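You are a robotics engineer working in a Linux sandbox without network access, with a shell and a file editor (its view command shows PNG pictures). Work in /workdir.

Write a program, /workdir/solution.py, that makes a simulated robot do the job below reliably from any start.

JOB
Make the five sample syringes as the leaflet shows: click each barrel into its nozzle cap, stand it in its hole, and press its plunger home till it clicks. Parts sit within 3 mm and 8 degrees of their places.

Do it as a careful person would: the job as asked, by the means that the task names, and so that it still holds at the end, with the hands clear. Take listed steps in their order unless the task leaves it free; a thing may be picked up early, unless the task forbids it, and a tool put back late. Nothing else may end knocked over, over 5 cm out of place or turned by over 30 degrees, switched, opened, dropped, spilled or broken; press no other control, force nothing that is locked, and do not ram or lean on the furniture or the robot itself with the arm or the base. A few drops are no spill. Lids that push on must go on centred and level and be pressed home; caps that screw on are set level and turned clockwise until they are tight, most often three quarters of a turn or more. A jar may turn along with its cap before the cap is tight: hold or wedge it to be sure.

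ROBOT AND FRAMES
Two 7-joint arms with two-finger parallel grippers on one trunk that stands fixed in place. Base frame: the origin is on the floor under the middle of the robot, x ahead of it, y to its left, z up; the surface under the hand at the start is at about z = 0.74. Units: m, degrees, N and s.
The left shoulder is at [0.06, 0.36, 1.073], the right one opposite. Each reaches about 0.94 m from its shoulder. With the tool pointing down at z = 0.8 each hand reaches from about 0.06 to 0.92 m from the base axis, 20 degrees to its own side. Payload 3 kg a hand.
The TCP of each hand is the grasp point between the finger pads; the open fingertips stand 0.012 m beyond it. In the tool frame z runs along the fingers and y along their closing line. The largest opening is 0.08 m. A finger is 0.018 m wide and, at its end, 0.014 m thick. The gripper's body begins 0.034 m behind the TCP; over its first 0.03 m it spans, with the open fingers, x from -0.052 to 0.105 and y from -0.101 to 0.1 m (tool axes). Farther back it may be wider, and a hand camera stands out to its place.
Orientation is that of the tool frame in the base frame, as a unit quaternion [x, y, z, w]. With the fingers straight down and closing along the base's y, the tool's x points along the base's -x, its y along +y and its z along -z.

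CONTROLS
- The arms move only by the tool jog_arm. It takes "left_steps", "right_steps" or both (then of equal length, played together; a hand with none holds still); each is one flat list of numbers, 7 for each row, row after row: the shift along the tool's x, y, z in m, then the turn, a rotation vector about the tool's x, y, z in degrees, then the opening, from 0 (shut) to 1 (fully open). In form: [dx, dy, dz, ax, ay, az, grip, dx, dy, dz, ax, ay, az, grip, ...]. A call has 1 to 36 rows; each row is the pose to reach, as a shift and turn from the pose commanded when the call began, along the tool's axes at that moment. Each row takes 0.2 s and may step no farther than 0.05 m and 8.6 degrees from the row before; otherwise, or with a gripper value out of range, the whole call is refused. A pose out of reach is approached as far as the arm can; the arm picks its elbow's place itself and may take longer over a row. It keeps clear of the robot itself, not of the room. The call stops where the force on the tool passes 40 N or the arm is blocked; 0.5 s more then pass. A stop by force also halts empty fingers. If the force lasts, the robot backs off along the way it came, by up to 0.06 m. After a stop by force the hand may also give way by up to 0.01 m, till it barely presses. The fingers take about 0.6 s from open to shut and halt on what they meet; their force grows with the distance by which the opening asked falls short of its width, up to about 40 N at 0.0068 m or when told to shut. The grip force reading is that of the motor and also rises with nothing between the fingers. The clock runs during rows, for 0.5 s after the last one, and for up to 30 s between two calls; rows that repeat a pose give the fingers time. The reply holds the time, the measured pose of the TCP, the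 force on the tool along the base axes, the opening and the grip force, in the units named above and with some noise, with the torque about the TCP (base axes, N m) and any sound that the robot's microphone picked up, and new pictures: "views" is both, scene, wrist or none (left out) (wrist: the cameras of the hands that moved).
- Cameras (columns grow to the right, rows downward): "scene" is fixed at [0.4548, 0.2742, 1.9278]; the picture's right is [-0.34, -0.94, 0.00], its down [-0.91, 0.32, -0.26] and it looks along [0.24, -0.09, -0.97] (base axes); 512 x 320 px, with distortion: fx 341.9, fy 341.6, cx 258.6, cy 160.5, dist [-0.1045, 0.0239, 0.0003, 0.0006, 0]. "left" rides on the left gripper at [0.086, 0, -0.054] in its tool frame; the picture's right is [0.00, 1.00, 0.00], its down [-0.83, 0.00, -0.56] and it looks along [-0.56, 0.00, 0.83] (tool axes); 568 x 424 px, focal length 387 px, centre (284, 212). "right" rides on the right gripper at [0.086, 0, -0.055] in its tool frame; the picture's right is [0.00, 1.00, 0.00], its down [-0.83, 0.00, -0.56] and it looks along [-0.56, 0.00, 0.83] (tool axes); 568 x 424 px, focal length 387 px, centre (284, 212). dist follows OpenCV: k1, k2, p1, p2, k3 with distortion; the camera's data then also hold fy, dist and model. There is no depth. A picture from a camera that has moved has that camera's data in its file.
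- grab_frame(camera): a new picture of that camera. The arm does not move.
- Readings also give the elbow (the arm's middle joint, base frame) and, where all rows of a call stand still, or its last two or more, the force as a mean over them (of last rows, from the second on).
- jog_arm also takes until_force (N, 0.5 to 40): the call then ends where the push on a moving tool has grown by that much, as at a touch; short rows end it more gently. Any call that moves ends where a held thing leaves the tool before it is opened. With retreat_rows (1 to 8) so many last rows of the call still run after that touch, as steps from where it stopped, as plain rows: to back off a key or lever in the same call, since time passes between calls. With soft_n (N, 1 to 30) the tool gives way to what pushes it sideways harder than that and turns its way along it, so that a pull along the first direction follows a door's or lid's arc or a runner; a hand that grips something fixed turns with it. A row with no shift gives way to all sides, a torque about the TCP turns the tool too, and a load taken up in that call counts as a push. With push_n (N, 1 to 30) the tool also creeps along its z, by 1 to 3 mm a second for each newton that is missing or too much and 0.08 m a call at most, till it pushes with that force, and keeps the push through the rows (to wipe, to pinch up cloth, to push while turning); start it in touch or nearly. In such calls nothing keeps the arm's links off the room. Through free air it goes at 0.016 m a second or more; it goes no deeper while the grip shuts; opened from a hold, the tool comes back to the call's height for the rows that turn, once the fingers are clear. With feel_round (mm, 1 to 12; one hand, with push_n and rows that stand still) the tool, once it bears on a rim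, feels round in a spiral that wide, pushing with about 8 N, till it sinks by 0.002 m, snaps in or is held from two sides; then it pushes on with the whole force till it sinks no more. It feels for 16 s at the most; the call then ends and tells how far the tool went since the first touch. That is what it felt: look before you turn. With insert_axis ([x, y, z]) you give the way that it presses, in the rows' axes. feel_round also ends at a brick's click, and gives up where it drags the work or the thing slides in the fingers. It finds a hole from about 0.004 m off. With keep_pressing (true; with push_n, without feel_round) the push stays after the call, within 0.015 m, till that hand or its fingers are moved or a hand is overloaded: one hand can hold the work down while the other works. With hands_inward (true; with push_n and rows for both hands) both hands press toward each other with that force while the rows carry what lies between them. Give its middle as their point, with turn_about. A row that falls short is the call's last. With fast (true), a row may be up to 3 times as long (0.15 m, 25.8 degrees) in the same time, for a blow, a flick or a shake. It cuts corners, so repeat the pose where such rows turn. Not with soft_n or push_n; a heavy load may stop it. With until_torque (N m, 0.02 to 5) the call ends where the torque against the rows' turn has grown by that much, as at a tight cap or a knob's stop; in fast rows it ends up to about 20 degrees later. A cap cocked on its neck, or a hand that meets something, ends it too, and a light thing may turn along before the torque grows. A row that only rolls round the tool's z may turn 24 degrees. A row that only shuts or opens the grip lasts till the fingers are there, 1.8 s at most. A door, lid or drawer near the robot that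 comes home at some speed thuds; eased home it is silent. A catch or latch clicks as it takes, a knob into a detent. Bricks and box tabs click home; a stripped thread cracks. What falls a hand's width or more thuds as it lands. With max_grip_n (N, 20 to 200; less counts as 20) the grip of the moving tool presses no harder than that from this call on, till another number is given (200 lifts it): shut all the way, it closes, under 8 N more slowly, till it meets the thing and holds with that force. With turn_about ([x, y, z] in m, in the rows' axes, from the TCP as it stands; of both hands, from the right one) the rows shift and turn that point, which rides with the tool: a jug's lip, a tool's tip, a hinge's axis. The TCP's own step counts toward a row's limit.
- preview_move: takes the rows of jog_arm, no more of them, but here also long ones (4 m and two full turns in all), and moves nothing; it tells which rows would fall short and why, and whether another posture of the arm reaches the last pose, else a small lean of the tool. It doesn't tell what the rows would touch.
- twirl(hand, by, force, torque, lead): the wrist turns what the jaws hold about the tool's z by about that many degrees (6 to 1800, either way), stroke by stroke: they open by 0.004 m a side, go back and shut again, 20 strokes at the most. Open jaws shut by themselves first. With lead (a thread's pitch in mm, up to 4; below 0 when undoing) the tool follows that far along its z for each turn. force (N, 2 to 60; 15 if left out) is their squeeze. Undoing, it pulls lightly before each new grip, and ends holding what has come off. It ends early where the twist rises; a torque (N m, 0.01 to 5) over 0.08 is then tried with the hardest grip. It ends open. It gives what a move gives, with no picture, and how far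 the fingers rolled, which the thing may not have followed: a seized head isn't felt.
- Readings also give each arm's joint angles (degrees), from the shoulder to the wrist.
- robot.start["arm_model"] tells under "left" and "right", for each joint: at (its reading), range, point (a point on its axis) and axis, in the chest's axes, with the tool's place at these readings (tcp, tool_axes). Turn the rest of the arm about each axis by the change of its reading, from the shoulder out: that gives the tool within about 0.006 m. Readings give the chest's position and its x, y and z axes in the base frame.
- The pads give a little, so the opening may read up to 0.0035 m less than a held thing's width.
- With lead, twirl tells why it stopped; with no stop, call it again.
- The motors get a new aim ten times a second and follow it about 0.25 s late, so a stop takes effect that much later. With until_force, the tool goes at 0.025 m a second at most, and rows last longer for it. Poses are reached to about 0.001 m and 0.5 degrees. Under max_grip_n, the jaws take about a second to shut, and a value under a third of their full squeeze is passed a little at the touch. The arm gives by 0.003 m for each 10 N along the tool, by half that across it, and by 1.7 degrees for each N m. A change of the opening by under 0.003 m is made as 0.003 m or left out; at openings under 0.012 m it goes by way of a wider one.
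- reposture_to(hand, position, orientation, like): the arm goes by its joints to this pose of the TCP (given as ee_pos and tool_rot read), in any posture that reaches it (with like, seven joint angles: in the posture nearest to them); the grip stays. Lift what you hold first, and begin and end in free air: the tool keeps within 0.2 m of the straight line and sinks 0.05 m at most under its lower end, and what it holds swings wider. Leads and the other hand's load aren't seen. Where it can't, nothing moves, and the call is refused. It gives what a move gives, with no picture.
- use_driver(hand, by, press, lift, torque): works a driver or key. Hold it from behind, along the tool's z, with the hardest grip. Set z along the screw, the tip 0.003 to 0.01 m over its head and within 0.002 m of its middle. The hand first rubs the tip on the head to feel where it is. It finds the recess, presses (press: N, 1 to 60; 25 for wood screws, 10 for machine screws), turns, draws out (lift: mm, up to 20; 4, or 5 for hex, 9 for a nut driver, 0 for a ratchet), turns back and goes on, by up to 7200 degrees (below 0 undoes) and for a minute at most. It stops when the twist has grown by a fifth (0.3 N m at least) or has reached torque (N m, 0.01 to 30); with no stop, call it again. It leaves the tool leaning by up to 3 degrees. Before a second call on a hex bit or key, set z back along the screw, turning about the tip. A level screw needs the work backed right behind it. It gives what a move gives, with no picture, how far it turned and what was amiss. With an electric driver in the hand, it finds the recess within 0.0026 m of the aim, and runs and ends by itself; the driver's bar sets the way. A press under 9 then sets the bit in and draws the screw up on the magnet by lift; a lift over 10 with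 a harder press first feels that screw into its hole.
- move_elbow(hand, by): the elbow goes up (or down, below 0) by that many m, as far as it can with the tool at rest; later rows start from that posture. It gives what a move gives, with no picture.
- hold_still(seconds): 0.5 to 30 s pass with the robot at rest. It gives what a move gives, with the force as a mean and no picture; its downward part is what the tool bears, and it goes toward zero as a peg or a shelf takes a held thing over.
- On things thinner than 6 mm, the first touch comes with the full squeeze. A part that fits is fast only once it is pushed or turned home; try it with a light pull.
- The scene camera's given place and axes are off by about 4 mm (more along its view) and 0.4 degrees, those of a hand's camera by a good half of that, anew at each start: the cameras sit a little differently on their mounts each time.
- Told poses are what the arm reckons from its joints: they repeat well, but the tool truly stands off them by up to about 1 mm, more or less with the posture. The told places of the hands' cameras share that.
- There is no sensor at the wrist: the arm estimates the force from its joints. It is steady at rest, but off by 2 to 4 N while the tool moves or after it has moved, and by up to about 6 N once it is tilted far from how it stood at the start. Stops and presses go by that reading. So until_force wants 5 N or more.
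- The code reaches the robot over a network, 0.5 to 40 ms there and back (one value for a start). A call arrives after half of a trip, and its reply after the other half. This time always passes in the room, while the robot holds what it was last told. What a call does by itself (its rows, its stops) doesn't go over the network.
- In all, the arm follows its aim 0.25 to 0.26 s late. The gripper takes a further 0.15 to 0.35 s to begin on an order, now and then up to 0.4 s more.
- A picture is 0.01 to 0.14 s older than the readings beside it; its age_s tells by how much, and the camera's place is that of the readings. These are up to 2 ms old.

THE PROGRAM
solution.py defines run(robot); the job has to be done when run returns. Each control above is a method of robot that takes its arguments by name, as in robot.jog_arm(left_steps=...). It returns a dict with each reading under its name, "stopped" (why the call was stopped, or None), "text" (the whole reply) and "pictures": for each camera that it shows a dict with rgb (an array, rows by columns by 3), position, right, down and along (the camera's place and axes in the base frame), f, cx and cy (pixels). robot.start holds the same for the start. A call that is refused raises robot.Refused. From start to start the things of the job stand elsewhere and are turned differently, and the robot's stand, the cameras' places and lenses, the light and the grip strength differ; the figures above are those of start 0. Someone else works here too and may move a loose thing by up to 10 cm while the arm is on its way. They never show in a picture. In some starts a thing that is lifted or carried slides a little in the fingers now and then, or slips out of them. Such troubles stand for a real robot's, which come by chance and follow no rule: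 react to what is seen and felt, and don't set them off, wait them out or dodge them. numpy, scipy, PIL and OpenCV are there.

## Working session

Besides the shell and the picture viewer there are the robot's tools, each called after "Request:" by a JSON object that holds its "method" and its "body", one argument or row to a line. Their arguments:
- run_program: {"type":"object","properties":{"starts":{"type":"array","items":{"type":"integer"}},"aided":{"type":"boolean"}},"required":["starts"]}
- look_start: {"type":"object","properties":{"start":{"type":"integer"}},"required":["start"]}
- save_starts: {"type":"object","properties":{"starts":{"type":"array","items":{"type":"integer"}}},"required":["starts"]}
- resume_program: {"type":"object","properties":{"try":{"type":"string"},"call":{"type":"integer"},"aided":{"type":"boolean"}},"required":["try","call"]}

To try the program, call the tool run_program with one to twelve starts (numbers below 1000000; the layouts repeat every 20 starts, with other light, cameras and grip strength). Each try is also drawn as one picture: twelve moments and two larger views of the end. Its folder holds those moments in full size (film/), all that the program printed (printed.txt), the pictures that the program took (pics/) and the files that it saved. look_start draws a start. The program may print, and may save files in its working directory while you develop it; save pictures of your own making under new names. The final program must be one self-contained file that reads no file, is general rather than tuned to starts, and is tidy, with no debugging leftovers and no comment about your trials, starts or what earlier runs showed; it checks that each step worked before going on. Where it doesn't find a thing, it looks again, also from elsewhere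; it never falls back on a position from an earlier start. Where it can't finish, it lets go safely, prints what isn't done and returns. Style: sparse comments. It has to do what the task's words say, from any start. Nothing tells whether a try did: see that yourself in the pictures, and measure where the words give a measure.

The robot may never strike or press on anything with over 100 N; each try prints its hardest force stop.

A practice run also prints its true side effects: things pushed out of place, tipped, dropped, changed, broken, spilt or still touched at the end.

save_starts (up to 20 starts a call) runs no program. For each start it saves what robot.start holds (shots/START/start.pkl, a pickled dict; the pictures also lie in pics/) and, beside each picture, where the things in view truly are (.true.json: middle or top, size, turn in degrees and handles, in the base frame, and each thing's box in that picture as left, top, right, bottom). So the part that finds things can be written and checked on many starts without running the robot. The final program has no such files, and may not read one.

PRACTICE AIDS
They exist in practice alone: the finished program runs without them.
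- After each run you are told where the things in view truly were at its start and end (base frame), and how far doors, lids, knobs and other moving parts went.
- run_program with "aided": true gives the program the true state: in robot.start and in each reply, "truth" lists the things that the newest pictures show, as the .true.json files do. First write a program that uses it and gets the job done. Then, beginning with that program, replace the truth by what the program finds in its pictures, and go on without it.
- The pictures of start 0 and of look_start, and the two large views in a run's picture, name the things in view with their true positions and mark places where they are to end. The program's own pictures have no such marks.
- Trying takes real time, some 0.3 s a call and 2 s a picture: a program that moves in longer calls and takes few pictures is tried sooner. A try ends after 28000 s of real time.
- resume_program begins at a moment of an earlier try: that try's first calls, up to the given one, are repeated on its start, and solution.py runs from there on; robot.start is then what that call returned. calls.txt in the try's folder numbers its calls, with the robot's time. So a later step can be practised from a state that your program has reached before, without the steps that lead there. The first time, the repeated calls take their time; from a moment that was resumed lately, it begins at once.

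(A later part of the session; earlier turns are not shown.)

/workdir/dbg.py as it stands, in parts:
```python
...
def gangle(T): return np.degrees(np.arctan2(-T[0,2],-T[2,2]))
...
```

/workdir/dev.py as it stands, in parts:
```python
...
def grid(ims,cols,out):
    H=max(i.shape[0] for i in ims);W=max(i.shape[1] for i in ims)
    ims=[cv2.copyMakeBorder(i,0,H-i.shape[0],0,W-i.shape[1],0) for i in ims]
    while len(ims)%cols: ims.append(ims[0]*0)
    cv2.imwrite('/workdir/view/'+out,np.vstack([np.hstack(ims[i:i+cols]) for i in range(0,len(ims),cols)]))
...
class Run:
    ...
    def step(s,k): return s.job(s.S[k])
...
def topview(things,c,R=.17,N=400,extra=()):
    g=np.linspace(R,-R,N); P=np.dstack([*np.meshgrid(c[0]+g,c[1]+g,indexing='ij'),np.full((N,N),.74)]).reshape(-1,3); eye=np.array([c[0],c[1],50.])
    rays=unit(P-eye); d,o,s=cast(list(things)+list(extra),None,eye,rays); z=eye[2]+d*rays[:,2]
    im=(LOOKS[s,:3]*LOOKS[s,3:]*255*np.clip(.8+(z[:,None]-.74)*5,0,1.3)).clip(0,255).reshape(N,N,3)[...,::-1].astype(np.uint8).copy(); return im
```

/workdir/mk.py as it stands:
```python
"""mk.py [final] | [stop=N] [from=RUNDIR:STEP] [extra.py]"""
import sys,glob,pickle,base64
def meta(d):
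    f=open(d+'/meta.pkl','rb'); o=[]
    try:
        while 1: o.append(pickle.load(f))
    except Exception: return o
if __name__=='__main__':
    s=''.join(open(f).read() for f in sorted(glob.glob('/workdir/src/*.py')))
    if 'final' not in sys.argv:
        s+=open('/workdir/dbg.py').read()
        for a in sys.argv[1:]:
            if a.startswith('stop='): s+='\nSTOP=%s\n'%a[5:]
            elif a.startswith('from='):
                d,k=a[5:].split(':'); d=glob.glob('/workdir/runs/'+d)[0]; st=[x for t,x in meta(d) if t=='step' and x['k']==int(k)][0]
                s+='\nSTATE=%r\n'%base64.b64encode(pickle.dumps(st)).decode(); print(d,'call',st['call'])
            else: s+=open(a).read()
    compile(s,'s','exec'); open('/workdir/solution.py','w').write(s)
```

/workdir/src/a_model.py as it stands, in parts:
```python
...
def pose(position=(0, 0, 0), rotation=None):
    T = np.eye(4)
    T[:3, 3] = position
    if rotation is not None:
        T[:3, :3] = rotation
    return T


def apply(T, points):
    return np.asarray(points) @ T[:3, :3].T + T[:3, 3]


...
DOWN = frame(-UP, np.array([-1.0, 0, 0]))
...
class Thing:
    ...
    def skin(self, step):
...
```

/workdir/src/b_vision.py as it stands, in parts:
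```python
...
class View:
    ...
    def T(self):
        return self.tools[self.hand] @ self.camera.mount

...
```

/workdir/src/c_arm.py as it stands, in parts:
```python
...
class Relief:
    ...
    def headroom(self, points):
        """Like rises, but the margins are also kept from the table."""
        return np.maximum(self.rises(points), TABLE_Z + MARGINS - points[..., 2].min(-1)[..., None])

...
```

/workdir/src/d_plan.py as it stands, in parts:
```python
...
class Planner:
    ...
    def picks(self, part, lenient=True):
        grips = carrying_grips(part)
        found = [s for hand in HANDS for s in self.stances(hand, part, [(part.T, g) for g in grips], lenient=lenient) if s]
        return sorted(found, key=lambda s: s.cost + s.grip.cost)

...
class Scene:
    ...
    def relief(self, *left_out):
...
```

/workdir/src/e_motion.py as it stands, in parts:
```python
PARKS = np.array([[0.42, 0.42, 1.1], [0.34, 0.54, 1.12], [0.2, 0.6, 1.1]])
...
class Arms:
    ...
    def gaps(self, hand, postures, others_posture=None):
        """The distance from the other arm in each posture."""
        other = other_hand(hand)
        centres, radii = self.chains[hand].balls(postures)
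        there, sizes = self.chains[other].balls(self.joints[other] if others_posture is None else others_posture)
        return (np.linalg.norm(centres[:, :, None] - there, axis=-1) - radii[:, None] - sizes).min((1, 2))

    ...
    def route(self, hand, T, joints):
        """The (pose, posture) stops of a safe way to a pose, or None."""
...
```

```bash
cd /workdir && cat dbg.py dev.py tplan.py sv.py; ls; ls runs | tail -30
```

```text
# ---- practice-only instrumentation ----
import pickle,time,base64,traceback
np.set_printoptions(precision=2,suppress=True,linewidth=200)
class Proxy:
    def __init__(s,robot,start=None,n=0):
        s._r=robot; s.start={**(start or {}),**{k:v for k,v in robot.start.items() if v is not None and k!='pictures' or not start}}; s.Refused=robot.Refused; s.n=n; s.clock=0; s.truth=[]; s.log=open('log.txt','w'); s.pics=0
    def __getattr__(s,name):
        def call(**kw):
            try: r=getattr(s._r,name)(**kw)
            except s.Refused as e: print('   REFUSED',name,e,file=s.log,flush=True); raise
            s.n+=1; s.clock=r.get('clock',s.clock)
            if name=='grab_frame': s.truth=r.get('truth') or []; s.pics+=1
            h=kw.get('hand') or next((k for k in HANDS if k+'_steps' in kw),None)
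            if h: print('      c%d'%s.n,name[:3],h[0],np.array(r[h+'_ee_pos'])*1e3,'F',r[h+'_ft_force'],'w',r[h+'_width'],kw.get('until_force',''),r.get('heard') or '',(r['stopped'] or '')[:110],file=s.log,flush=True)
            elif r.get('heard'): print('      heard',r['heard'],file=s.log)
            return r
        return call
def dump_scene(sc): return dict(things={str(t):(t.T,t.hand,t.rods) for t in sc.things},pressed=[p.size for p in sc.pressed],unexplored=[u.boxes for u in sc.unexplored])
def load_scene(sc,d):
    sc.things=[t for t in sc.things if str(t) in d['things']]
    for t in sc.things: t.T,t.hand,t.rods=d['things'][str(t)]
    sc.pressed={sc.plungers[i] for i in d['pressed']}; sc.unexplored=[Thing('unexplored',boxes=b).at(pose(TABLE_Z*UP)) for b in d['unexplored']]
def gangle(T): return np.degrees(np.arctan2(-T[0,2],-T[2,2]))
BaseJob=Job
class Job(BaseJob):
    def __init__(s,robot):
        st=pickle.loads(base64.b64decode(STATE)) if 'STATE' in globals() else None
        fake={'arm_model':st['model'],'pictures':{h:{'rgb':np.full((424,568,3),100)} for h in HANDS}} if st else None
        super().__init__(Proxy(robot,fake,st['call'] if st else 0)); s.meta=open('meta.pkl','wb'); s.k=0; s.st=st; s.t0=time.process_time()
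        if st:
            load_scene(s.scene,st['scene']); s.k=st['k']
            for h in HANDS: s.cameras[h].mount,s.cameras[h].gain=st['cams'][h]
            s.openings=st['openings']; s.destination=st['dest']; s.grip=st['grip'] and Grip(*st['grip'])
            s.current=next((t for t in s.scene.things if str(t)==st['current']),None)
    def say(s,*a): print(*a,file=s.robot.log,flush=True)
    def state(s):
        return dict(k=s.k,call=s.robot.n,scene=dump_scene(s.scene),cams={h:(c.mount,c.gain) for h,c in s.cameras.items()},openings=dict(s.openings),dest=s.destination,
            grip=s.grip and (s.grip.T,s.grip.width),current=str(s.current),tools=dict(s.tools),widths=dict(s.widths),joints=dict(s.joints),model=s.robot.start['arm_model'],chest=s.robot.start['chest position'])
    def survey(s):
        if not s.st:
            super().survey(); s.say('surveyed; mounts',*[x for c in s.cameras.values() for D in [np.linalg.inv(CAMERA)@c.mount] for x in (D[:3,3]*1e3,Rotation.from_matrix(D[:3,:3]).as_rotvec(degrees=True))])
    def step(s):
        pickle.dump(('step',s.state()),s.meta); s.meta.flush()
        s.say('STEP',s.k,'call',s.robot.n,'clock',s.robot.clock,'cpu %.0f'%(time.process_time()-s.t0),'held',s.scene.held); s.k+=1
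        if s.k>globals().get('STOP',999): return True
        try: return super().step()
        except (Setback,s.robot.Refused) as e: s.say('  SETBACK',e); raise
    def picture(s,hand):
        v=super().picture(hand); v.n=s.robot.pics-1
        pickle.dump(('view',dict(s.state(),hand=hand,f=v.f,c=v.centre+.5,truth=s.robot.truth)),s.meta); s.meta.flush(); s.say('      pic',v.n,hand)
        return v
    def true(s,t):
        p=s.scene.whereabouts(t); L=[x for x in s.robot.truth if t.kind in x['name']]
        if not L: return ''
        x=min(L,key=lambda x:np.linalg.norm(x['centre']-p)); T=t.world(s.tools)
        return 'err %s tilt %s'%((apply(T,UP*x['size'][2]/2)-x['centre'])*1e3,x['tilt'])
    def note(s,tag,*a):
        if tag=='hold':
            p,T,q=a; s.say('  hold',p,'q %.2f'%q,'foot',(T[:3,3]-s.grip.T[:3,3])*1e3,'ang %.1f y %.1f'%(gangle(T)-gangle(s.grip.T),np.degrees(T[1,2])))
        elif tag=='line':
            p,t,met,views,A,B=a; s.say('  line',p,t,[v.n for v in views],*met.values(),'corr',(B-A)[:3,3]*1e3,'foot',(p.T[:3,3]-s.grip.T[:3,3])*1e3,'target',t.T[:3,3]*1e3,np.degrees(t.T[:2,2]))
        elif tag=='aligned':
            p,t,m=a; s.say('  aligned',(apply(p.world(s.tools),UP*p.foot)-apply(t.T,m))*1e3,np.degrees(p.world(s.tools)[:2,2]))
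        elif tag=='push': s.say('  push',a[2],a[0].get('heard'))
        elif tag=='plan':
            c,t,pick,place=a[0]; s.say('  plan %.1f'%c,t,pick.hand,'pinch' if pick.grip.pinch else '%.0f'%gangle(pick.grip.T),t.place,'' if place is None else place[:2,3])
        elif tag=='standing': s.say('  standing',*[(str(p),m,(p.T[:3,3]-s.scene.goal(p)[0][:3,3])*1e3) for p,m in a[1].items()])
        else: s.say(' ',tag,*[round(x,4) if isinstance(x,float) else x for x in a])
    def finish(s):
        if 'STOP' not in globals(): super().finish()
        print('steps',s.k,'calls',s.robot.n,'pics',s.robot.pics,'clock',s.robot.clock,'cpu %.0f'%(time.process_time()-s.t0))
import glob,pickle,time
for _f in sorted(glob.glob('/workdir/src/*.py')): exec(compile(open(_f).read(),_f,'exec'))
np.set_printoptions(precision=4,suppress=True,linewidth=170)
def cams(s):
    st=pickle.load(open(f'/workdir/shots/{s}/start.pkl','rb')); return {h:Camera(h,st['pictures'][h]) for h in HANDS}
def loadview(f,cameras):
    d=pickle.load(open(f,'rb')); l=d['last']
    tools={h:pose(l[h+'_ee_pos'],Rotation.from_quat(l[h+'_tool_rot']).as_matrix()) for h in HANDS}
    hand=min(HANDS,key=lambda h:np.linalg.norm(apply(tools[h],[.086,0,-.054])-d['pic']['position']))
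    v=View(cameras[hand],d['pic'],tools,l[hand+'_width'],[]); v.truth=d.get('truth'); v.name=f.split('/')[-1]
    return v
SURVEYS={int(d.split('start')[1]):d for d in glob.glob('/workdir/runs/00[78]_*')}
def survey(s):
    c=cams(s); return [loadview(f'{SURVEYS[s]}/s{n:02d}.pkl',c) for n in range(16)]
NAMES=['five','ten','twenty','thirty','sixty']
def true_things(L):
    out={}
    for t in L:
        c=np.array(t['centre']); n=t['name']; tl=np.radians(t['tilt']); d=heading(t['yaw']+90)*np.sin(tl)+UP*np.cos(tl)
        if n=='plunger': th=make_plunger(np.argmin(abs(PLUNGER_L-t['size'][2])))
        elif n=='nozzle cap': th=make_cap([12,13,14,16,17].index(round(t['size'][0]*1e3)))
        elif 'millil' in n: th=make_barrel(NAMES.index(n.split()[0]))
        elif 'holder' not in n: continue
        else:
            th=[h for h in make_holders() if h.kind==n][0]; th.T=pose([*c[:2],.74],about(UP,t['yaw']+90)); out[n]=th
            if 'cap' in n: r=make_rack(); r.T=pose([c[0]+.13,c[1],.74]); out['rack']=r
            continue
        th.T=pose(c-d*t['size'][2]/2,frame(d)); out[str(th)]=th
    return out
def draw(view,things,others=(),S=2,reach=2,crop=None):
    im=cv2.resize(view.rgb[:,:,::-1].astype(np.uint8),None,fx=S,fy=S,interpolation=cv2.INTER_CUBIC)
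    for t in things:
        m=match_edges(view,t,others,reach)
        if not m: continue
        P=view.project(apply(t.world(view.tools),m['own']))
        for a,b in zip(P,m['uv']):
            cv2.circle(im,tuple(((b+.5)*S).astype(int)),1,(0,255,0) if np.linalg.norm(a-b)<1 else (255,0,255),-1)
            cv2.circle(im,tuple(((a+.5)*S).astype(int)),0,(0,0,255),-1)
    return im
def grid(ims,cols,out):
    H=max(i.shape[0] for i in ims);W=max(i.shape[1] for i in ims)
    ims=[cv2.copyMakeBorder(i,0,H-i.shape[0],0,W-i.shape[1],0) for i in ims]
    while len(ims)%cols: ims.append(ims[0]*0)
    cv2.imwrite('/workdir/view/'+out,np.vstack([np.hstack(ims[i:i+cols]) for i in range(0,len(ims),cols)]))
def all_things(): return [make_rack()]+make_holders()+[make_leaflet()]+[mk(i) for mk in(make_plunger,make_barrel,make_cap) for i in range(5)]
def found(s):
    F=pickle.load(open(f'/workdir/view/found{s}.pkl','rb')); return [t.at(F[str(t)]) for t in all_things() if str(t) in F]
PAL=np.array([(60,60,255),(255,120,50),(60,220,255),(80,220,80),(30,130,255),(255,255,255),(0,0,0),(60,60,60),(0,0,0),(110,70,40)],np.uint8)
def crops(V,p,R=40,S=3):
    o=[]
    for v in V:
        uv=v.project(p)
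        if v.shows(uv,-20): o.append(cv2.resize(np.vstack([cv2.getRectSubPix(a,(2*R,2*R),tuple(uv.round()+.5)) for a in(v.rgb[...,::-1].astype(np.uint8),PAL[v.surfaces])]),None,fx=S,fy=S,interpolation=0))
    return o
from mk import meta
exec(open('/workdir/dbg.py').read().split('BaseJob=Job')[0])
class Run:
    def __init__(s,d):
        s.d=glob.glob('/workdir/runs/'+d)[0]; M=meta(s.d); s.V=[x for t,x in M if t=='view']; s.S={x['k']:x for t,x in M if t=='step'}
        s.P=[p for p in sorted(glob.glob(s.d+'/pics/*.png'),key=lambda p:int(p.split('/')[-1].split('_')[0])) if '/000_' not in p]
    def job(s,st):
        class R: Refused=KeyError
        R.start={'chest position':st['chest'],'chest axes':np.eye(3),'arm_model':st['model'],'pictures':{h:{'rgb':np.full((424,568,3),100)} for h in HANDS}}
        for h in HANDS: R.start.update({h+'_ee_pos':st['tools'][h][:3,3],h+'_tool_rot':Rotation.from_matrix(st['tools'][h][:3,:3]).as_quat(),h+'_width':st['widths'][h],h+'_joint angles':st['joints'][h]})
        j=Job(R); load_scene(j.scene,st['scene']); j.grip=st['grip'] and Grip(*st['grip']); j.destination=st['dest']
        for h in HANDS: j.cameras[h].mount,j.cameras[h].gain=st['cams'][h]
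        j.by={str(t):t for t in j.scene.things}; return j
    def step(s,k): return s.job(s.S[k])
    def at(s,n): return s.job(s.V[n])
    def view(s,n):
        st=s.V[n]; j=s.job(st); h=st['hand']
        v=View(j.cameras[h],dict(rgb=cv2.imread(s.P[n])[...,::-1],f=st['f'],cx=st['c'][0],cy=st['c'][1]),j.tools,j.widths[h],j.shape(other_hand(h))); v.truth=st['truth']; v.n=n; return v
def overlay(v,things,S=1):
    im=cv2.resize(v.rgb[:,:,::-1].astype(np.uint8),None,fx=S,fy=S,interpolation=cv2.INTER_CUBIC)
    for t in things:
        T=t.world(v.tools); p=apply(T,outline(t,local(T,v.eye),.002)[0]); p=p[unhidden(p,v.eye,things,v.tools)]
        for a in v.project(p):
            if abs(a).max()<2000: cv2.circle(im,tuple(((a+.5)*S).astype(int).tolist()),0 if S<1.5 else 1,(255,0,255),-1)
    cv2.putText(im,str(v.n),(4,16),0,.55,(0,255,255),1); return im
def topview(things,c,R=.17,N=400,extra=()):
    g=np.linspace(R,-R,N); P=np.dstack([*np.meshgrid(c[0]+g,c[1]+g,indexing='ij'),np.full((N,N),.74)]).reshape(-1,3); eye=np.array([c[0],c[1],50.])
    rays=unit(P-eye); d,o,s=cast(list(things)+list(extra),None,eye,rays); z=eye[2]+d*rays[:,2]
    im=(LOOKS[s,:3]*LOOKS[s,3:]*255*np.clip(.8+(z[:,None]-.74)*5,0,1.3)).clip(0,255).reshape(N,N,3)[...,::-1].astype(np.uint8).copy(); return im
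from dev import *
import sys
np.set_printoptions(precision=2)
def scene_of(s):
    sc=Scene({}); F=pickle.load(open(f'view/found{s}.pkl','rb')); TR=true_things([t for n in range(16) for t in pickle.load(open(f'{SURVEYS[s]}/s{n:02d}.pkl','rb'))['truth']])
    for t in sc.things: t.T=F.get(str(t)) if str(t) in F else TR[str(t)].T
    sc.unexplored=[]; return sc
def gname(s): return '%s%s%.0f'%(s.hand[0].upper(),'p' if abs(s.grip.T[1,2])>.5 else '',np.degrees(np.arctan2(-s.grip.T[0,2],-s.grip.T[2,2])))
if __name__=='__main__':
  for s in map(int,sys.argv[1:]):
    st=pickle.load(open(f'shots/{s}/start.pkl','rb')); C={h:Chain(st['arm_model'][h],pose(st['chest position'])) for h in HANDS}
    sc=scene_of(s); P=Planner(sc,C); t0=time.time(); o=[]
    for parts in(sc.barrels,sc.plungers):
        for n in range(25):
            todo=[p for p in parts if not sc.fitted(p)]
            if not todo: break
            best=(np.inf,)
            for p in todo:
                m=P.next_move(p)
                if m[0]<best[0]: best=m
                if best[0]<9: break
            if best[0]==np.inf: o.append(f'STUCK {[str(p) for p in todo]}'); break
            c,t,pick,place=best
            o.append(f'{t.kind[0]}{t.size}:{gname(pick)}({c:.0f})'+('' if place is None else '>%.2f,%.2f'%tuple(place[:2,3])))
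            if place is None:
                if sc.cap_for(t): sc.things.remove(sc.cap_for(t))
                t.T=sc.goal(t)[0]
                if t.kind=='plunger': o[-1]+='P'+','.join('%s%.1f'%(x.hand[0],x.cost) for x in P.press_stances(t))
            else: t.T=place
    print(s,'%.0fs'%(time.time()-t0),*o,flush=True)
from dev import *
import sys
o=[]
for a in sys.argv[1:]:
    if '_' in a: R=Run(a)
    else: o.append(overlay(R.view(int(a)),R.at(int(a)).scene.known))
grid(o,2 if len(o)<5 else 3,'a.png')
base.py
dbg.py
dev.py
e1.py
e2.py
e3.py
e4.py
e5.py
ed.py
geo.py
lay.py
meas.py
mk.py
mont.py
mounts0.pkl
pics
runs
shots
solution.py
src
start0
summ.py
sv.py
t1.py
tfind.py
tplan.py
tr.py
tshow.py
view
x1.py
xb.py
002_start1
003_start0
004_start0
005_start0
006_start0
007_start0
007_start1
007_start2
007_start3
008_start11
008_start13
008_start14
008_start15
008_start16
008_start18
008_start19
008_start4
008_start6
008_start7
009_start0
010_start0
011_start0
011_start14
011_start2
011_start4
011_start6
011_start7
012_start0
013_start0
```

View /workdir/start0/pics/000_scene.png

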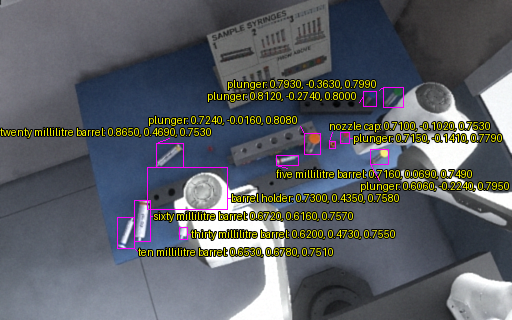

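```bash
cd /workdir && python mk.py
```

```text
(no output)
```

Request:
{"method": "run_program", "body": {
  "starts": [5,8,9,10,12,17],
  "aided": true
}}

```text
start 5: the program ran to its end; ended at 1085 s after 711 calls; force stops 0; side effects: none; picture: runs/014_start5/film.png
truly, at the start (base frame, m): nozzle cap middle [0.658, -0.1, 0.753], turned 109.0 degrees; nozzle cap middle [0.67, 0.018, 0.753], turned 117.0 degrees; nozzle cap middle [0.654, 0.108, 0.753], turned 166.0 degrees; nozzle cap middle [0.565, 0.307, 0.753], turned -106.0 degrees; nozzle cap middle [0.533, -0.095, 0.753], turned -111.0 degrees; five millilitre barrel middle [0.778, 0.438, 0.749], turned -71.0 degrees; plunger middle [0.768, -0.1, 0.779], turned -65.0 degrees; ten millilitre barrel middle [0.749, 0.32, 0.751], turned -144.0 degrees; plunger middle [0.674, -0.376, 0.8], turned -89.0 degrees; twenty millilitre barrel middle [0.606, 0.39, 0.753], turned 50.0 degrees; plunger middle [0.69, -0.462, 0.795], turned 85.0 degrees; thirty millilitre barrel middle [0.809, 0.206, 0.755], turned -127.0 degrees; plunger middle [0.596, -0.172, 0.799], turned 158.0 degrees; sixty millilitre barrel middle [0.593, 0.234, 0.757], turned -37.0 degrees; plunger middle [0.6, -0.459, 0.808], turned 31.0 degrees; cap holder middle [0.6, 0.05, 0.749], turned -90.0 degrees
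truly, at the end (base frame, m): nozzle cap middle [0.73, 0.158, 0.757], turned 77.0 degrees; nozzle cap middle [0.73, 0.104, 0.757], turned 162.0 degrees; nozzle cap middle [0.729, 0.05, 0.757], turned 156.0 degrees; nozzle cap middle [0.73, -0.058, 0.757], turned -52.0 degrees; five millilitre barrel middle [0.73, 0.158, 0.797], turned -158.0 degrees; plunger middle [0.73, 0.158, 0.812], turned -145.0 degrees; ten millilitre barrel middle [0.73, 0.104, 0.81], turned -137.0 degrees; plunger middle [0.73, 0.104, 0.825], turned 149.0 degrees; twenty millilitre barrel middle [0.73, 0.05, 0.813], turned -145.0 degrees; plunger middle [0.73, 0.05, 0.828], turned -11.0 degrees; thirty millilitre barrel middle [0.809, 0.206, 0.755], turned -127.0 degrees; plunger middle [0.596, -0.172, 0.799], turned 158.0 degrees; sixty millilitre barrel middle [0.73, -0.058, 0.826], turned -150.0 degrees; plunger middle [0.73, -0.058, 0.841], turned -45.0 degrees; barrel holder middle [0.68, 0.385, 0.758], turned -90.0 degrees
Trying again: the 5 ml barrel is not where it was.
Trying again: there is no way to take the 30 ml barrel.
Trying again: there is no way to take the 30 ml barrel.
Trying again: there is no way to take the 30 ml barrel.
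Not done: the 30 ml syringe.
steps 39 calls 709 pics 132 clock 1085.4 cpu 119

start 8: the program ran to its end; ended at 1204 s after 786 calls; force stops 0; side effects: none; picture: runs/014_start8/film.png
truly, at the start (base frame, m): nozzle cap middle [0.539, 0.025, 0.753], turned -43.0 degrees; nozzle cap middle [0.555, -0.033, 0.753], turned 151.0 degrees; nozzle cap middle [0.776, 0.394, 0.753], turned 112.0 degrees; nozzle cap middle [0.595, -0.02, 0.753], turned 11.0 degrees; nozzle cap middle [0.591, 0.32, 0.753], turned -115.0 degrees; five millilitre barrel middle [0.762, 0.675, 0.749], turned -57.0 degrees; plunger middle [0.776, 0.222, 0.779], turned -75.0 degrees; ten millilitre barrel middle [0.575, 0.561, 0.751], turned 84.0 degrees; plunger middle [0.68, -0.293, 0.8], turned -90.0 degrees; twenty millilitre barrel middle [0.673, 0.271, 0.753], turned 170.0 degrees; plunger middle [0.774, -0.116, 0.795], turned 135.0 degrees; thirty millilitre barrel middle [0.572, 0.433, 0.755], turned -132.0 degrees; plunger middle [0.576, -0.225, 0.799], turned 28.0 degrees; sixty millilitre barrel middle [0.657, 0.692, 0.757], turned -48.0 degrees; plunger middle [0.587, -0.089, 0.808], turned -29.0 degrees; plunger holder middle [0.68, -0.185, 0.757], turned -90.0 degrees
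truly, at the end (base frame, m): nozzle cap middle [0.73, 0.258, 0.757], turned -48.0 degrees; nozzle cap middle [0.73, 0.204, 0.757], turned 168.0 degrees; nozzle cap middle [0.73, 0.15, 0.757], turned 111.0 degrees; nozzle cap middle [0.73, 0.095, 0.757], turned 41.0 degrees; nozzle cap middle [0.73, 0.042, 0.757], turned -55.0 degrees; five millilitre barrel middle [0.731, 0.258, 0.797], turned -171.0 degrees; plunger middle [0.731, 0.258, 0.812], turned 153.0 degrees; ten millilitre barrel middle [0.73, 0.204, 0.81], turned -147.0 degrees; plunger middle [0.73, 0.204, 0.825], turned -162.0 degrees; twenty millilitre barrel middle [0.73, 0.15, 0.813], turned 119.0 degrees; plunger middle [0.73, 0.15, 0.828], turned 125.0 degrees; thirty millilitre barrel middle [0.73, 0.096, 0.817], turned -156.0 degrees; plunger middle [0.576, -0.225, 0.799], turned 28.0 degrees; sixty millilitre barrel middle [0.73, 0.042, 0.826], turned -150.0 degrees; plunger middle [0.73, 0.042, 0.841], turned -24.0 degrees; barrel holder middle [0.68, 0.485, 0.758], turned -90.0 degrees
Trying again: the nozzle of the 60 ml barrel met the rim of its cap.
Trying again: the right arm has no clear way.
Trying again: the right arm has no clear way.
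Trying again: the right arm has no clear way.
Trying again: the right arm has no clear way.
Trying again: the right arm has no clear way.
Trying again: the right arm has no clear way.
Trying again: the right arm has no clear way.
Trying again: the right arm has no clear way.
Trying again: the right arm has no clear way.
Trying again: something is not where it should be.
Not done: the 30 ml syringe.
steps 49 calls 786 pics 137 clock 1204.1 cpu 137

start 9: the program ran to its end; ended at 1179 s after 795 calls; force stops 0; side effects: none; picture: runs/014_start9/film.png
truly, at the start (base frame, m): nozzle cap middle [0.739, -0.06, 0.753], turned 129.0 degrees; nozzle cap middle [0.74, 0.13, 0.753], turned -68.0 degrees; nozzle cap middle [0.609, 0.162, 0.753], turned -120.0 degrees; nozzle cap middle [0.713, -0.021, 0.753], turned 81.0 degrees; nozzle cap middle [0.838, -0.075, 0.753], turned -119.0 degrees; five millilitre barrel middle [0.81, 0.534, 0.749], turned -93.0 degrees; plunger middle [0.648, -0.273, 0.779], turned 48.0 degrees; ten millilitre barrel middle [0.83, 0.39, 0.751], turned 160.0 degrees; plunger middle [0.724, -0.439, 0.8], turned -91.0 degrees; twenty millilitre barrel middle [0.824, 0.233, 0.753], turned 117.0 degrees; plunger middle [0.916, -0.37, 0.795], turned 91.0 degrees; thirty millilitre barrel middle [0.612, 0.358, 0.755], turned -114.0 degrees; plunger middle [0.704, -0.18, 0.799], turned 129.0 degrees; sixty millilitre barrel middle [0.651, 0.482, 0.757], turned -66.0 degrees; plunger middle [0.807, -0.216, 0.808], turned 63.0 degrees; cap holder middle [0.65, 0.0, 0.749], turned -90.0 degrees
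truly, at the end (base frame, m): nozzle cap middle [0.78, 0.108, 0.757], turned 69.0 degrees; nozzle cap middle [0.78, 0.054, 0.757], turned -70.0 degrees; nozzle cap middle [0.78, 0.0, 0.757], turned -39.0 degrees; nozzle cap middle [0.78, -0.054, 0.757], turned 19.0 degrees; nozzle cap middle [0.78, -0.108, 0.757], turned -134.0 degrees; five millilitre barrel middle [0.78, 0.108, 0.797], turned 155.0 degrees; plunger middle [0.78, 0.108, 0.812], turned 20.0 degrees; ten millilitre barrel middle [0.78, 0.054, 0.81], turned -137.0 degrees; plunger middle [0.78, 0.054, 0.825], turned -121.0 degrees; twenty millilitre barrel middle [0.78, 0.0, 0.813], turned -144.0 degrees; plunger middle [0.78, 0.0, 0.828], turned 136.0 degrees; thirty millilitre barrel middle [0.78, -0.054, 0.817], turned -143.0 degrees; plunger middle [0.78, -0.054, 0.832], turned 159.0 degrees; sixty millilitre barrel middle [0.78, -0.108, 0.826], turned -134.0 degrees; plunger middle [0.78, -0.108, 0.841], turned 31.0 degrees
Trying again: the 5 ml barrel is not seen in the fingers.
All five syringes are made.
steps 43 calls 795 pics 137 clock 1178.6 cpu 123

start 10: the program ran to its end; ended at 1219 s after 804 calls; force stops 0; side effects: none; picture: runs/014_start10/film.png
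truly, at the start (base frame, m): nozzle cap middle [0.607, 0.209, 0.753], turned 120.0 degrees; nozzle cap middle [0.592, -0.326, 0.753], turned -151.0 degrees; nozzle cap middle [0.675, 0.294, 0.753], turned -98.0 degrees; nozzle cap middle [0.824, 0.018, 0.753], turned -85.0 degrees; nozzle cap middle [0.714, -0.074, 0.753], turned 98.0 degrees; five millilitre barrel middle [0.717, 0.133, 0.749], turned -15.0 degrees; plunger middle [0.619, -0.108, 0.779], turned 176.0 degrees; ten millilitre barrel middle [0.792, 0.241, 0.751], turned -173.0 degrees; plunger middle [0.697, -0.375, 0.8], turned -86.0 degrees; twenty millilitre barrel middle [0.846, 0.461, 0.753], turned 19.0 degrees; plunger middle [0.806, -0.496, 0.795], turned 140.0 degrees; thirty millilitre barrel middle [0.646, 0.445, 0.755], turned -171.0 degrees; plunger middle [0.82, -0.389, 0.799], turned -28.0 degrees; sixty millilitre barrel middle [0.669, 0.537, 0.757], turned 88.0 degrees; plunger middle [0.829, -0.176, 0.808], turned 126.0 degrees; barrel holder middle [0.73, 0.385, 0.758], turned -90.0 degrees
truly, at the end (base frame, m): nozzle cap middle [0.78, 0.158, 0.757], turned 103.0 degrees; nozzle cap middle [0.78, 0.104, 0.757], turned -151.0 degrees; nozzle cap middle [0.78, 0.05, 0.757], turned -52.0 degrees; nozzle cap middle [0.78, -0.004, 0.757], turned -100.0 degrees; nozzle cap middle [0.78, -0.058, 0.757], turned 52.0 degrees; five millilitre barrel middle [0.78, 0.158, 0.797], turned -151.0 degrees; plunger middle [0.78, 0.158, 0.812], turned 160.0 degrees; ten millilitre barrel middle [0.78, 0.104, 0.81], turned -44.0 degrees; plunger middle [0.78, 0.104, 0.825], turned -114.0 degrees; twenty millilitre barrel middle [0.78, 0.05, 0.813], turned -150.0 degrees; plunger middle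 [0.78, 0.05, 0.828], turned -132.0 degrees; thirty millilitre barrel middle [0.78, -0.004, 0.817], turned -120.0 degrees; plunger middle [0.78, -0.004, 0.832], turned 70.0 degrees; sixty millilitre barrel middle [0.78, -0.058, 0.826], turned -151.0 degrees; plunger middle [0.78, -0.058, 0.841], turned 98.0 degrees
Trying again: the nozzle of the 5 ml barrel met the rim of its cap.
All five syringes are made.
steps 41 calls 804 pics 131 clock 1219.0 cpu 133

start 12: the program ran to its end; ended at 1225 s after 817 calls; force stops 0; side effects: none; picture: runs/014_start12/film.png
truly, at the start (base frame, m): nozzle cap middle [0.544, 0.321, 0.753], turned -39.0 degrees; nozzle cap middle [0.786, -0.075, 0.753], turned -37.0 degrees; nozzle cap middle [0.627, 0.047, 0.753], turned -86.0 degrees; nozzle cap middle [0.586, 0.339, 0.753], turned -164.0 degrees; nozzle cap middle [0.63, 0.235, 0.753], turned -138.0 degrees; five millilitre barrel middle [0.608, 0.299, 0.749], turned 93.0 degrees; plunger middle [0.588, -0.325, 0.779], turned 6.0 degrees; ten millilitre barrel middle [0.579, 0.454, 0.751], turned 160.0 degrees; plunger middle [0.645, -0.357, 0.8], turned -93.0 degrees; twenty millilitre barrel middle [0.853, 0.369, 0.753], turned -12.0 degrees; plunger middle [0.68, 0.042, 0.795], turned 58.0 degrees; thirty millilitre barrel middle [0.807, 0.621, 0.755], turned -8.0 degrees; plunger middle [0.57, -0.248, 0.799], turned -117.0 degrees; sixty millilitre barrel middle [0.654, 0.662, 0.757], turned -41.0 degrees; plunger middle [0.828, -0.336, 0.808], turned -86.0 degrees; plunger holder middle [0.65, -0.25, 0.757], turned -93.0 degrees
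truly, at the end (base frame, m): nozzle cap middle [0.73, 0.208, 0.757], turned -40.0 degrees; nozzle cap middle [0.73, 0.154, 0.757], turned -104.0 degrees; nozzle cap middle [0.73, 0.1, 0.757], turned -146.0 degrees; nozzle cap middle [0.73, 0.046, 0.757], turned -166.0 degrees; nozzle cap middle [0.73, -0.008, 0.757], turned -49.0 degrees; five millilitre barrel middle [0.73, 0.208, 0.797], turned 159.0 degrees; plunger middle [0.73, 0.208, 0.812], turned -44.0 degrees; ten millilitre barrel middle [0.73, 0.154, 0.81], turned -142.0 degrees; plunger middle [0.73, 0.154, 0.825], turned -125.0 degrees; twenty millilitre barrel middle [0.73, 0.1, 0.813], turned -180.0 degrees; plunger middle [0.73, 0.1, 0.828], turned 107.0 degrees; thirty millilitre barrel middle [0.73, 0.046, 0.817], turned 149.0 degrees; plunger middle [0.73, 0.046, 0.832], turned 164.0 degrees; sixty millilitre barrel middle [0.73, -0.008, 0.826], turned -76.0 degrees; plunger middle [0.73, -0.008, 0.841], turned -61.0 degrees; barrel holder middle [0.684, 0.419, 0.758], turned -90.0 degrees
All five syringes are made.
steps 41 calls 817 pics 145 clock 1225.4 cpu 119

start 17: the program ran to its end; ended at 1183 s after 787 calls; force stops 0; side effects: none; picture: runs/014_start17/film.png
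truly, at the start (base frame, m): nozzle cap middle [0.54, 0.013, 0.753], turned -177.0 degrees; nozzle cap middle [0.603, 0.146, 0.753], turned -99.0 degrees; nozzle cap middle [0.676, -0.103, 0.753], turned 123.0 degrees; nozzle cap middle [0.672, -0.023, 0.753], turned 175.0 degrees; nozzle cap middle [0.541, -0.034, 0.753], turned -31.0 degrees; five millilitre barrel middle [0.792, 0.324, 0.749], turned 0.0 degrees; plunger middle [0.558, -0.452, 0.779], turned -32.0 degrees; ten millilitre barrel middle [0.839, 0.206, 0.751], turned 164.0 degrees; plunger middle [0.726, -0.52, 0.8], turned -97.0 degrees; twenty millilitre barrel middle [0.894, 0.256, 0.753], turned 35.0 degrees; plunger middle [0.587, -0.349, 0.795], turned -28.0 degrees; thirty millilitre barrel middle [0.575, 0.321, 0.755], turned -54.0 degrees; plunger middle [0.561, -0.288, 0.799], turned -178.0 degrees; sixty millilitre barrel middle [0.574, 0.461, 0.757], turned 157.0 degrees; plunger middle [0.777, -0.162, 0.808], turned 55.0 degrees; barrel holder middle [0.68, 0.285, 0.758], turned -90.0 degrees
truly, at the end (base frame, m): nozzle cap middle [0.73, 0.058, 0.757], turned -178.0 degrees; nozzle cap middle [0.73, 0.004, 0.757], turned -69.0 degrees; nozzle cap middle [0.676, -0.103, 0.753], turned 123.0 degrees; nozzle cap middle [0.73, -0.104, 0.757], turned -154.0 degrees; nozzle cap middle [0.73, -0.158, 0.757], turned 46.0 degrees; five millilitre barrel middle [0.73, 0.058, 0.797], turned 179.0 degrees; plunger middle [0.73, 0.058, 0.812], turned -109.0 degrees; ten millilitre barrel middle [0.73, 0.004, 0.81], turned -136.0 degrees; plunger middle [0.73, 0.004, 0.825], turned -32.0 degrees; twenty millilitre barrel middle [0.894, 0.256, 0.753], turned 35.0 degrees; plunger middle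 [0.587, -0.349, 0.795], turned -28.0 degrees; thirty millilitre barrel middle [0.73, -0.104, 0.817], turned -136.0 degrees; plunger middle [0.73, -0.104, 0.832], turned 179.0 degrees; sixty millilitre barrel middle [0.73, -0.158, 0.826], turned -134.0 degrees; plunger middle [0.73, -0.158, 0.841], turned 60.0 degrees
Trying again: the 10 ml barrel is not seen in the fingers.
Trying again: the 60 ml barrel has shifted in the fingers.
Trying again: the 60 ml barrel has shifted in the fingers.
Trying again: the 60 ml barrel is not where it was.
Trying again: the 60 ml barrel is not seen in the fingers.
Trying again: the 60 ml barrel is not seen over the rack.
Trying again: the 60 ml barrel has shifted in the fingers.
Trying again: the 60 ml barrel is not where it was.
Trying again: there is no way to take the 20 ml barrel.
Trying again: there is no way to take the 20 ml barrel.
Trying again: there is no way to take the 20 ml barrel.
Not done: the 20 ml syringe.
steps 46 calls 787 pics 143 clock 1182.7 cpu 155
```

```bash
cd /workdir && cat > t2.py <<'E'
from dev import *
ims=[]
for r,name in (('014_start5','30 ml barrel'),('014_start17','20 ml barrel')):
    R=Run(r)
    for k in (0,max(R.S)):
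        j=R.step(k); p=j.by[name]
        ims.append(topview(j.scene.known,p.place,N=330))
        pk=j.planner.picks(p)
        print(r,k,p.place,p.T[:3,2],[(s.hand,round(gangle(s.grip.T)),s.grip.pinch,round(s.cost,1)) for s in pk[:6]],j.by['leaflet'].T[:3,3])
grid(ims,4,'a.png')
E
OMP_NUM_THREADS=1 python t2.py; grep -v '^      ' runs/014_start8/log.txt | grep -n -B8 -A3 'no clear' | head -60
```

```text
014_start5 0 [0.81 0.21 0.76] [ 0.75 -0.66  0.05] [] [0.88 0.11 0.74]
014_start5 38 [0.81 0.21 0.76] [ 0.75 -0.66  0.05] [] [0.88 0.11 0.74]
014_start17 0 [0.89 0.26 0.75] [ 0.58 -0.81  0.05] [] [ 0.93 -0.02  0.74]
014_start17 45 [0.89 0.26 0.75] [ 0.58 -0.81  0.05] [] [ 0.93 -0.02  0.74]
131-  line 60 ml plunger 60 ml barrel [119, 120] [64. 81.] [182. 192.] corr [-1.16 -0.9   2.9 ] foot [ 0.55 -0.25 -0.62] target [730.61  42.51 759.03] [-0.3 -0.4]
132-  aligned [ 0.1  -0.38  1.54] [0.05 0.22]
133-  inserted 60 ml plunger -0.0003 0.0212
134-STEP 32 call 693 clock 1046.8 cpu 123 held None
135-  push 22 snap
136-  pressed 60 ml plunger True -0.0008
137-STEP 33 call 700 clock 1061.2 cpu 124 held None
138-  plan 1.1 30 ml plunger left 20 [ 0.58 -0.22  0.8 ] 
139:  SETBACK the right arm has no clear way
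140-STEP 34 call 704 clock 1067.4 cpu 125 held None
141-  plan 1.1 30 ml plunger left 20 [ 0.58 -0.23  0.8 ] 
142:  SETBACK the right arm has no clear way
143-STEP 35 call 704 clock 1067.4 cpu 126 held None
144-  plan 1.1 30 ml plunger left 20 [ 0.58 -0.23  0.8 ] 
145:  SETBACK the right arm has no clear way
146-STEP 36 call 704 clock 1067.4 cpu 127 held None
147-  plan 1.1 30 ml plunger left 20 [ 0.58 -0.23  0.8 ] 
148:  SETBACK the right arm has no clear way
149-STEP 37 call 704 clock 1067.4 cpu 127 held None
150-  plan 1.1 30 ml plunger left 20 [ 0.58 -0.23  0.8 ] 
151:  SETBACK the right arm has no clear way
152-STEP 38 call 704 clock 1067.4 cpu 128 held None
153-  plan 1.1 30 ml plunger left 20 [ 0.58 -0.23  0.8 ] 
154:  SETBACK the right arm has no clear way
155-STEP 39 call 704 clock 1067.4 cpu 128 held None
156-  plan 1.1 30 ml plunger left 20 [ 0.58 -0.23  0.8 ] 
157:  SETBACK the right arm has no clear way
158-STEP 40 call 704 clock 1067.4 cpu 129 held None
159-  plan 1.1 30 ml plunger left 20 [ 0.58 -0.23  0.8 ] 
160:  SETBACK the right arm has no clear way
161-STEP 41 call 704 clock 1067.4 cpu 130 held None
162-  plan 1.1 30 ml plunger left 20 [ 0.58 -0.23  0.8 ] 
163:  SETBACK the right arm has no clear way
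164-STEP 42 call 704 clock 1067.4 cpu 130 held None
165-  plan 1.4 10 ml plunger right 35 [ 0.68 -0.29  0.8 ] 
166-STEP 43 call 720 clock 1097.1 cpu 132 held 10 ml plunger
```

View /workdir/view/a.png

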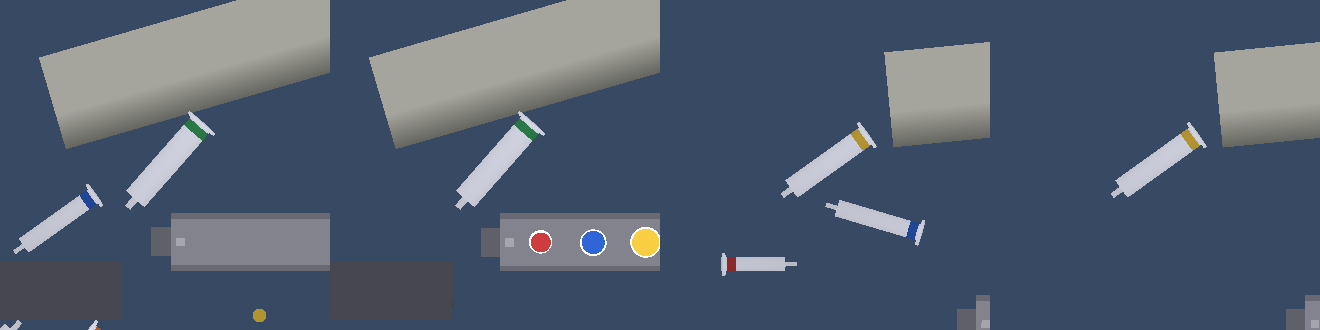

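```bash
cd /workdir && grep -n -A9 'STEP 33' runs/014_start8/log.txt | cut -c1-200; cat > t2.py <<'E'
from dev import *
R=Run('014_start8'); j=R.step(34)
print(j.tools['right'][:3,3],j.joints['right'],j.tools['left'][:3,3],j.joints['left'], j.gaps('right',j.joints['right']))
hand='right'
poses = np.array([pose(p * [1, 1 if hand == "left" else -1, 1], DOWN) for p in PARKS])
postures, costs = j.planner.postures(hand, poses, j.scene.relief()); print(postures,costs)
print(j.scene.relief().headroom(apply(j.tools[hand], j.skin(hand))))
r=j.route(hand,poses[0],postures[0]); print(r and [(T[:3,3],q) for T,q in r])
E
OMP_NUM_THREADS=1 python t2.py; grep -v '^      ' runs/014_start17/log.txt | grep -n -B4 -A1 'SETBACK the [16]0' | cut -c1-170| head -90
```

```text
704:STEP 33 call 700 clock 1061.2 cpu 124 held None
705-  plan 1.1 30 ml plunger left 20 [ 0.58 -0.22  0.8 ] 
706-      c701 rep l [ 554.1 -187.2  955.6] F [1.2, -0.5, -0.8] w 0.0   
707-      c702 jog l [ 554.1 -186.6  956. ] F [0.5, -0.2, -0.4] w 0.0797   
708-      pic 121 left
709-  SETBACK the right arm has no clear way
710-STEP 34 call 704 clock 1067.4 cpu 125 held None
711-  plan 1.1 30 ml plunger left 20 [ 0.58 -0.23  0.8 ] 
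712-  SETBACK the right arm has no clear way
713-STEP 35 call 704 clock 1067.4 cpu 126 held None
[ 0.42 -0.42  1.1 ] [ -8.5 -34.1  -0.8 147.2  -0.5  66.9  -8.9] [ 0.55 -0.19  0.96] [ 47.4  43.8   1.   69.3  -1.5  71.  -11.2] [0.07]
[[ -8.63 -34.08  -0.73 147.05  -0.44  67.02  -9.06]
 [-29.22 -41.24  -2.92 148.87  -2.02  72.34 -30.81]
 [-51.93 -53.23  -6.45 158.23  -5.35  74.88 -54.41]] [0.07 0.11  inf]
[-0.35 -0.35 -0.34 -0.34 -0.33 -0.32]
[(array([ 0.42, -0.42,  1.1 ]), array([ -8.63, -34.08,  -0.73, 147.05,  -0.44,  67.02,  -9.06]))]
23-  plan 3.8 10 ml barrel left 65 [0.84 0.21 0.75] 
24-STEP 6 call 188 clock 289.5 cpu 52 held 10 ml barrel
25-  hold 10 ml barrel q 0.18 foot [-0.6  -0.07 -0.19] ang 0.1 y 0.1
26-  hold 10 ml barrel q 0.32 foot [-0.52 -0.08 -0.43] ang 0.3 y 0.0
27:  SETBACK the 10 ml barrel is not seen in the fingers
28-STEP 7 call 195 clock 300.2 cpu 58 held 10 ml barrel
--
41-STEP 9 call 254 clock 381.3 cpu 63 held None
42-  plan 2.6 60 ml barrel left 55 [0.57 0.46 0.76] 
43-STEP 10 call 270 clock 408.9 cpu 66 held 60 ml barrel
44-  hold 60 ml barrel q 0.48 foot [-11.37   0.28 -10.47] ang 0.8 y -0.1
45:  SETBACK the 60 ml barrel has shifted in the fingers
46-STEP 11 call 274 clock 416.4 cpu 68 held 60 ml barrel
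--
52-  aligned [0.08 0.04 1.73] [-0.02 -0.17]
53-  push 22 snap
54-STEP 12 call 314 clock 469.0 cpu 72 held 60 ml barrel
55-  hold 60 ml barrel q 0.60 foot [-11.23   0.14  -9.84] ang -0.0 y -0.0
56:  SETBACK the 60 ml barrel has shifted in the fingers
57-STEP 13 call 319 clock 478.3 cpu 73 held 60 ml barrel
58-  hold 60 ml barrel q 0.65 foot [-11.29   0.14  -9.88] ang -0.0 y -0.0
59-  hold 60 ml barrel q 0.96 foot [-11.37   0.09  -9.66] ang 0.2 y 0.0
60:  SETBACK the 60 ml barrel is not where it was
61-STEP 14 call 335 clock 501.9 cpu 76 held None
--
63-  plan 5.4 60 ml barrel left 65 [0.74 0.53 0.76] 
64-STEP 16 call 359 clock 535.6 cpu 80 held 60 ml barrel
65-  hold 60 ml barrel q 0.23 foot [ 1.15  0.36 -1.33] ang 0.6 y -0.1
66-  hold 60 ml barrel q 0.36 foot [ 0.93  0.37 -1.69] ang 1.0 y -0.1
67:  SETBACK the 60 ml barrel is not seen in the fingers
68-STEP 17 call 367 clock 550.9 cpu 87 held 60 ml barrel
69-  hold 60 ml barrel q 0.29 foot [ 1.19  0.34 -1.5 ] ang 0.8 y -0.1
70-  hold 60 ml barrel q 0.35 foot [ 0.89  0.33 -1.7 ] ang 1.0 y -0.1
71-  hold 60 ml barrel q 0.35 foot [ 0.4   0.34 -1.27] ang 0.3 y -0.1
72:  SETBACK the 60 ml barrel is not seen over the rack
73-STEP 18 call 385 clock 586.0 cpu 93 held 60 ml barrel
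74-  hold 60 ml barrel q 0.32 foot [ 0.74  0.3  -1.57] ang 0.6 y -0.1
75-  hold 60 ml barrel q 0.32 foot [-0.03  0.34 -1.52] ang 0.4 y -0.1
76-  hold 60 ml barrel q 0.87 foot [-13.01   0.31  -7.57] ang 0.5 y -0.1
77:  SETBACK the 60 ml barrel has shifted in the fingers
78-STEP 19 call 397 clock 609.5 cpu 100 held 60 ml barrel
79-  hold 60 ml barrel q 0.93 foot [-13.01   0.31  -7.58] ang 0.5 y -0.1
80-  hold 60 ml barrel q 0.95 foot [-13.01   0.3   -7.58] ang 0.5 y -0.1
81:  SETBACK the 60 ml barrel is not where it was
82-STEP 20 call 411 clock 625.7 cpu 102 held None
```

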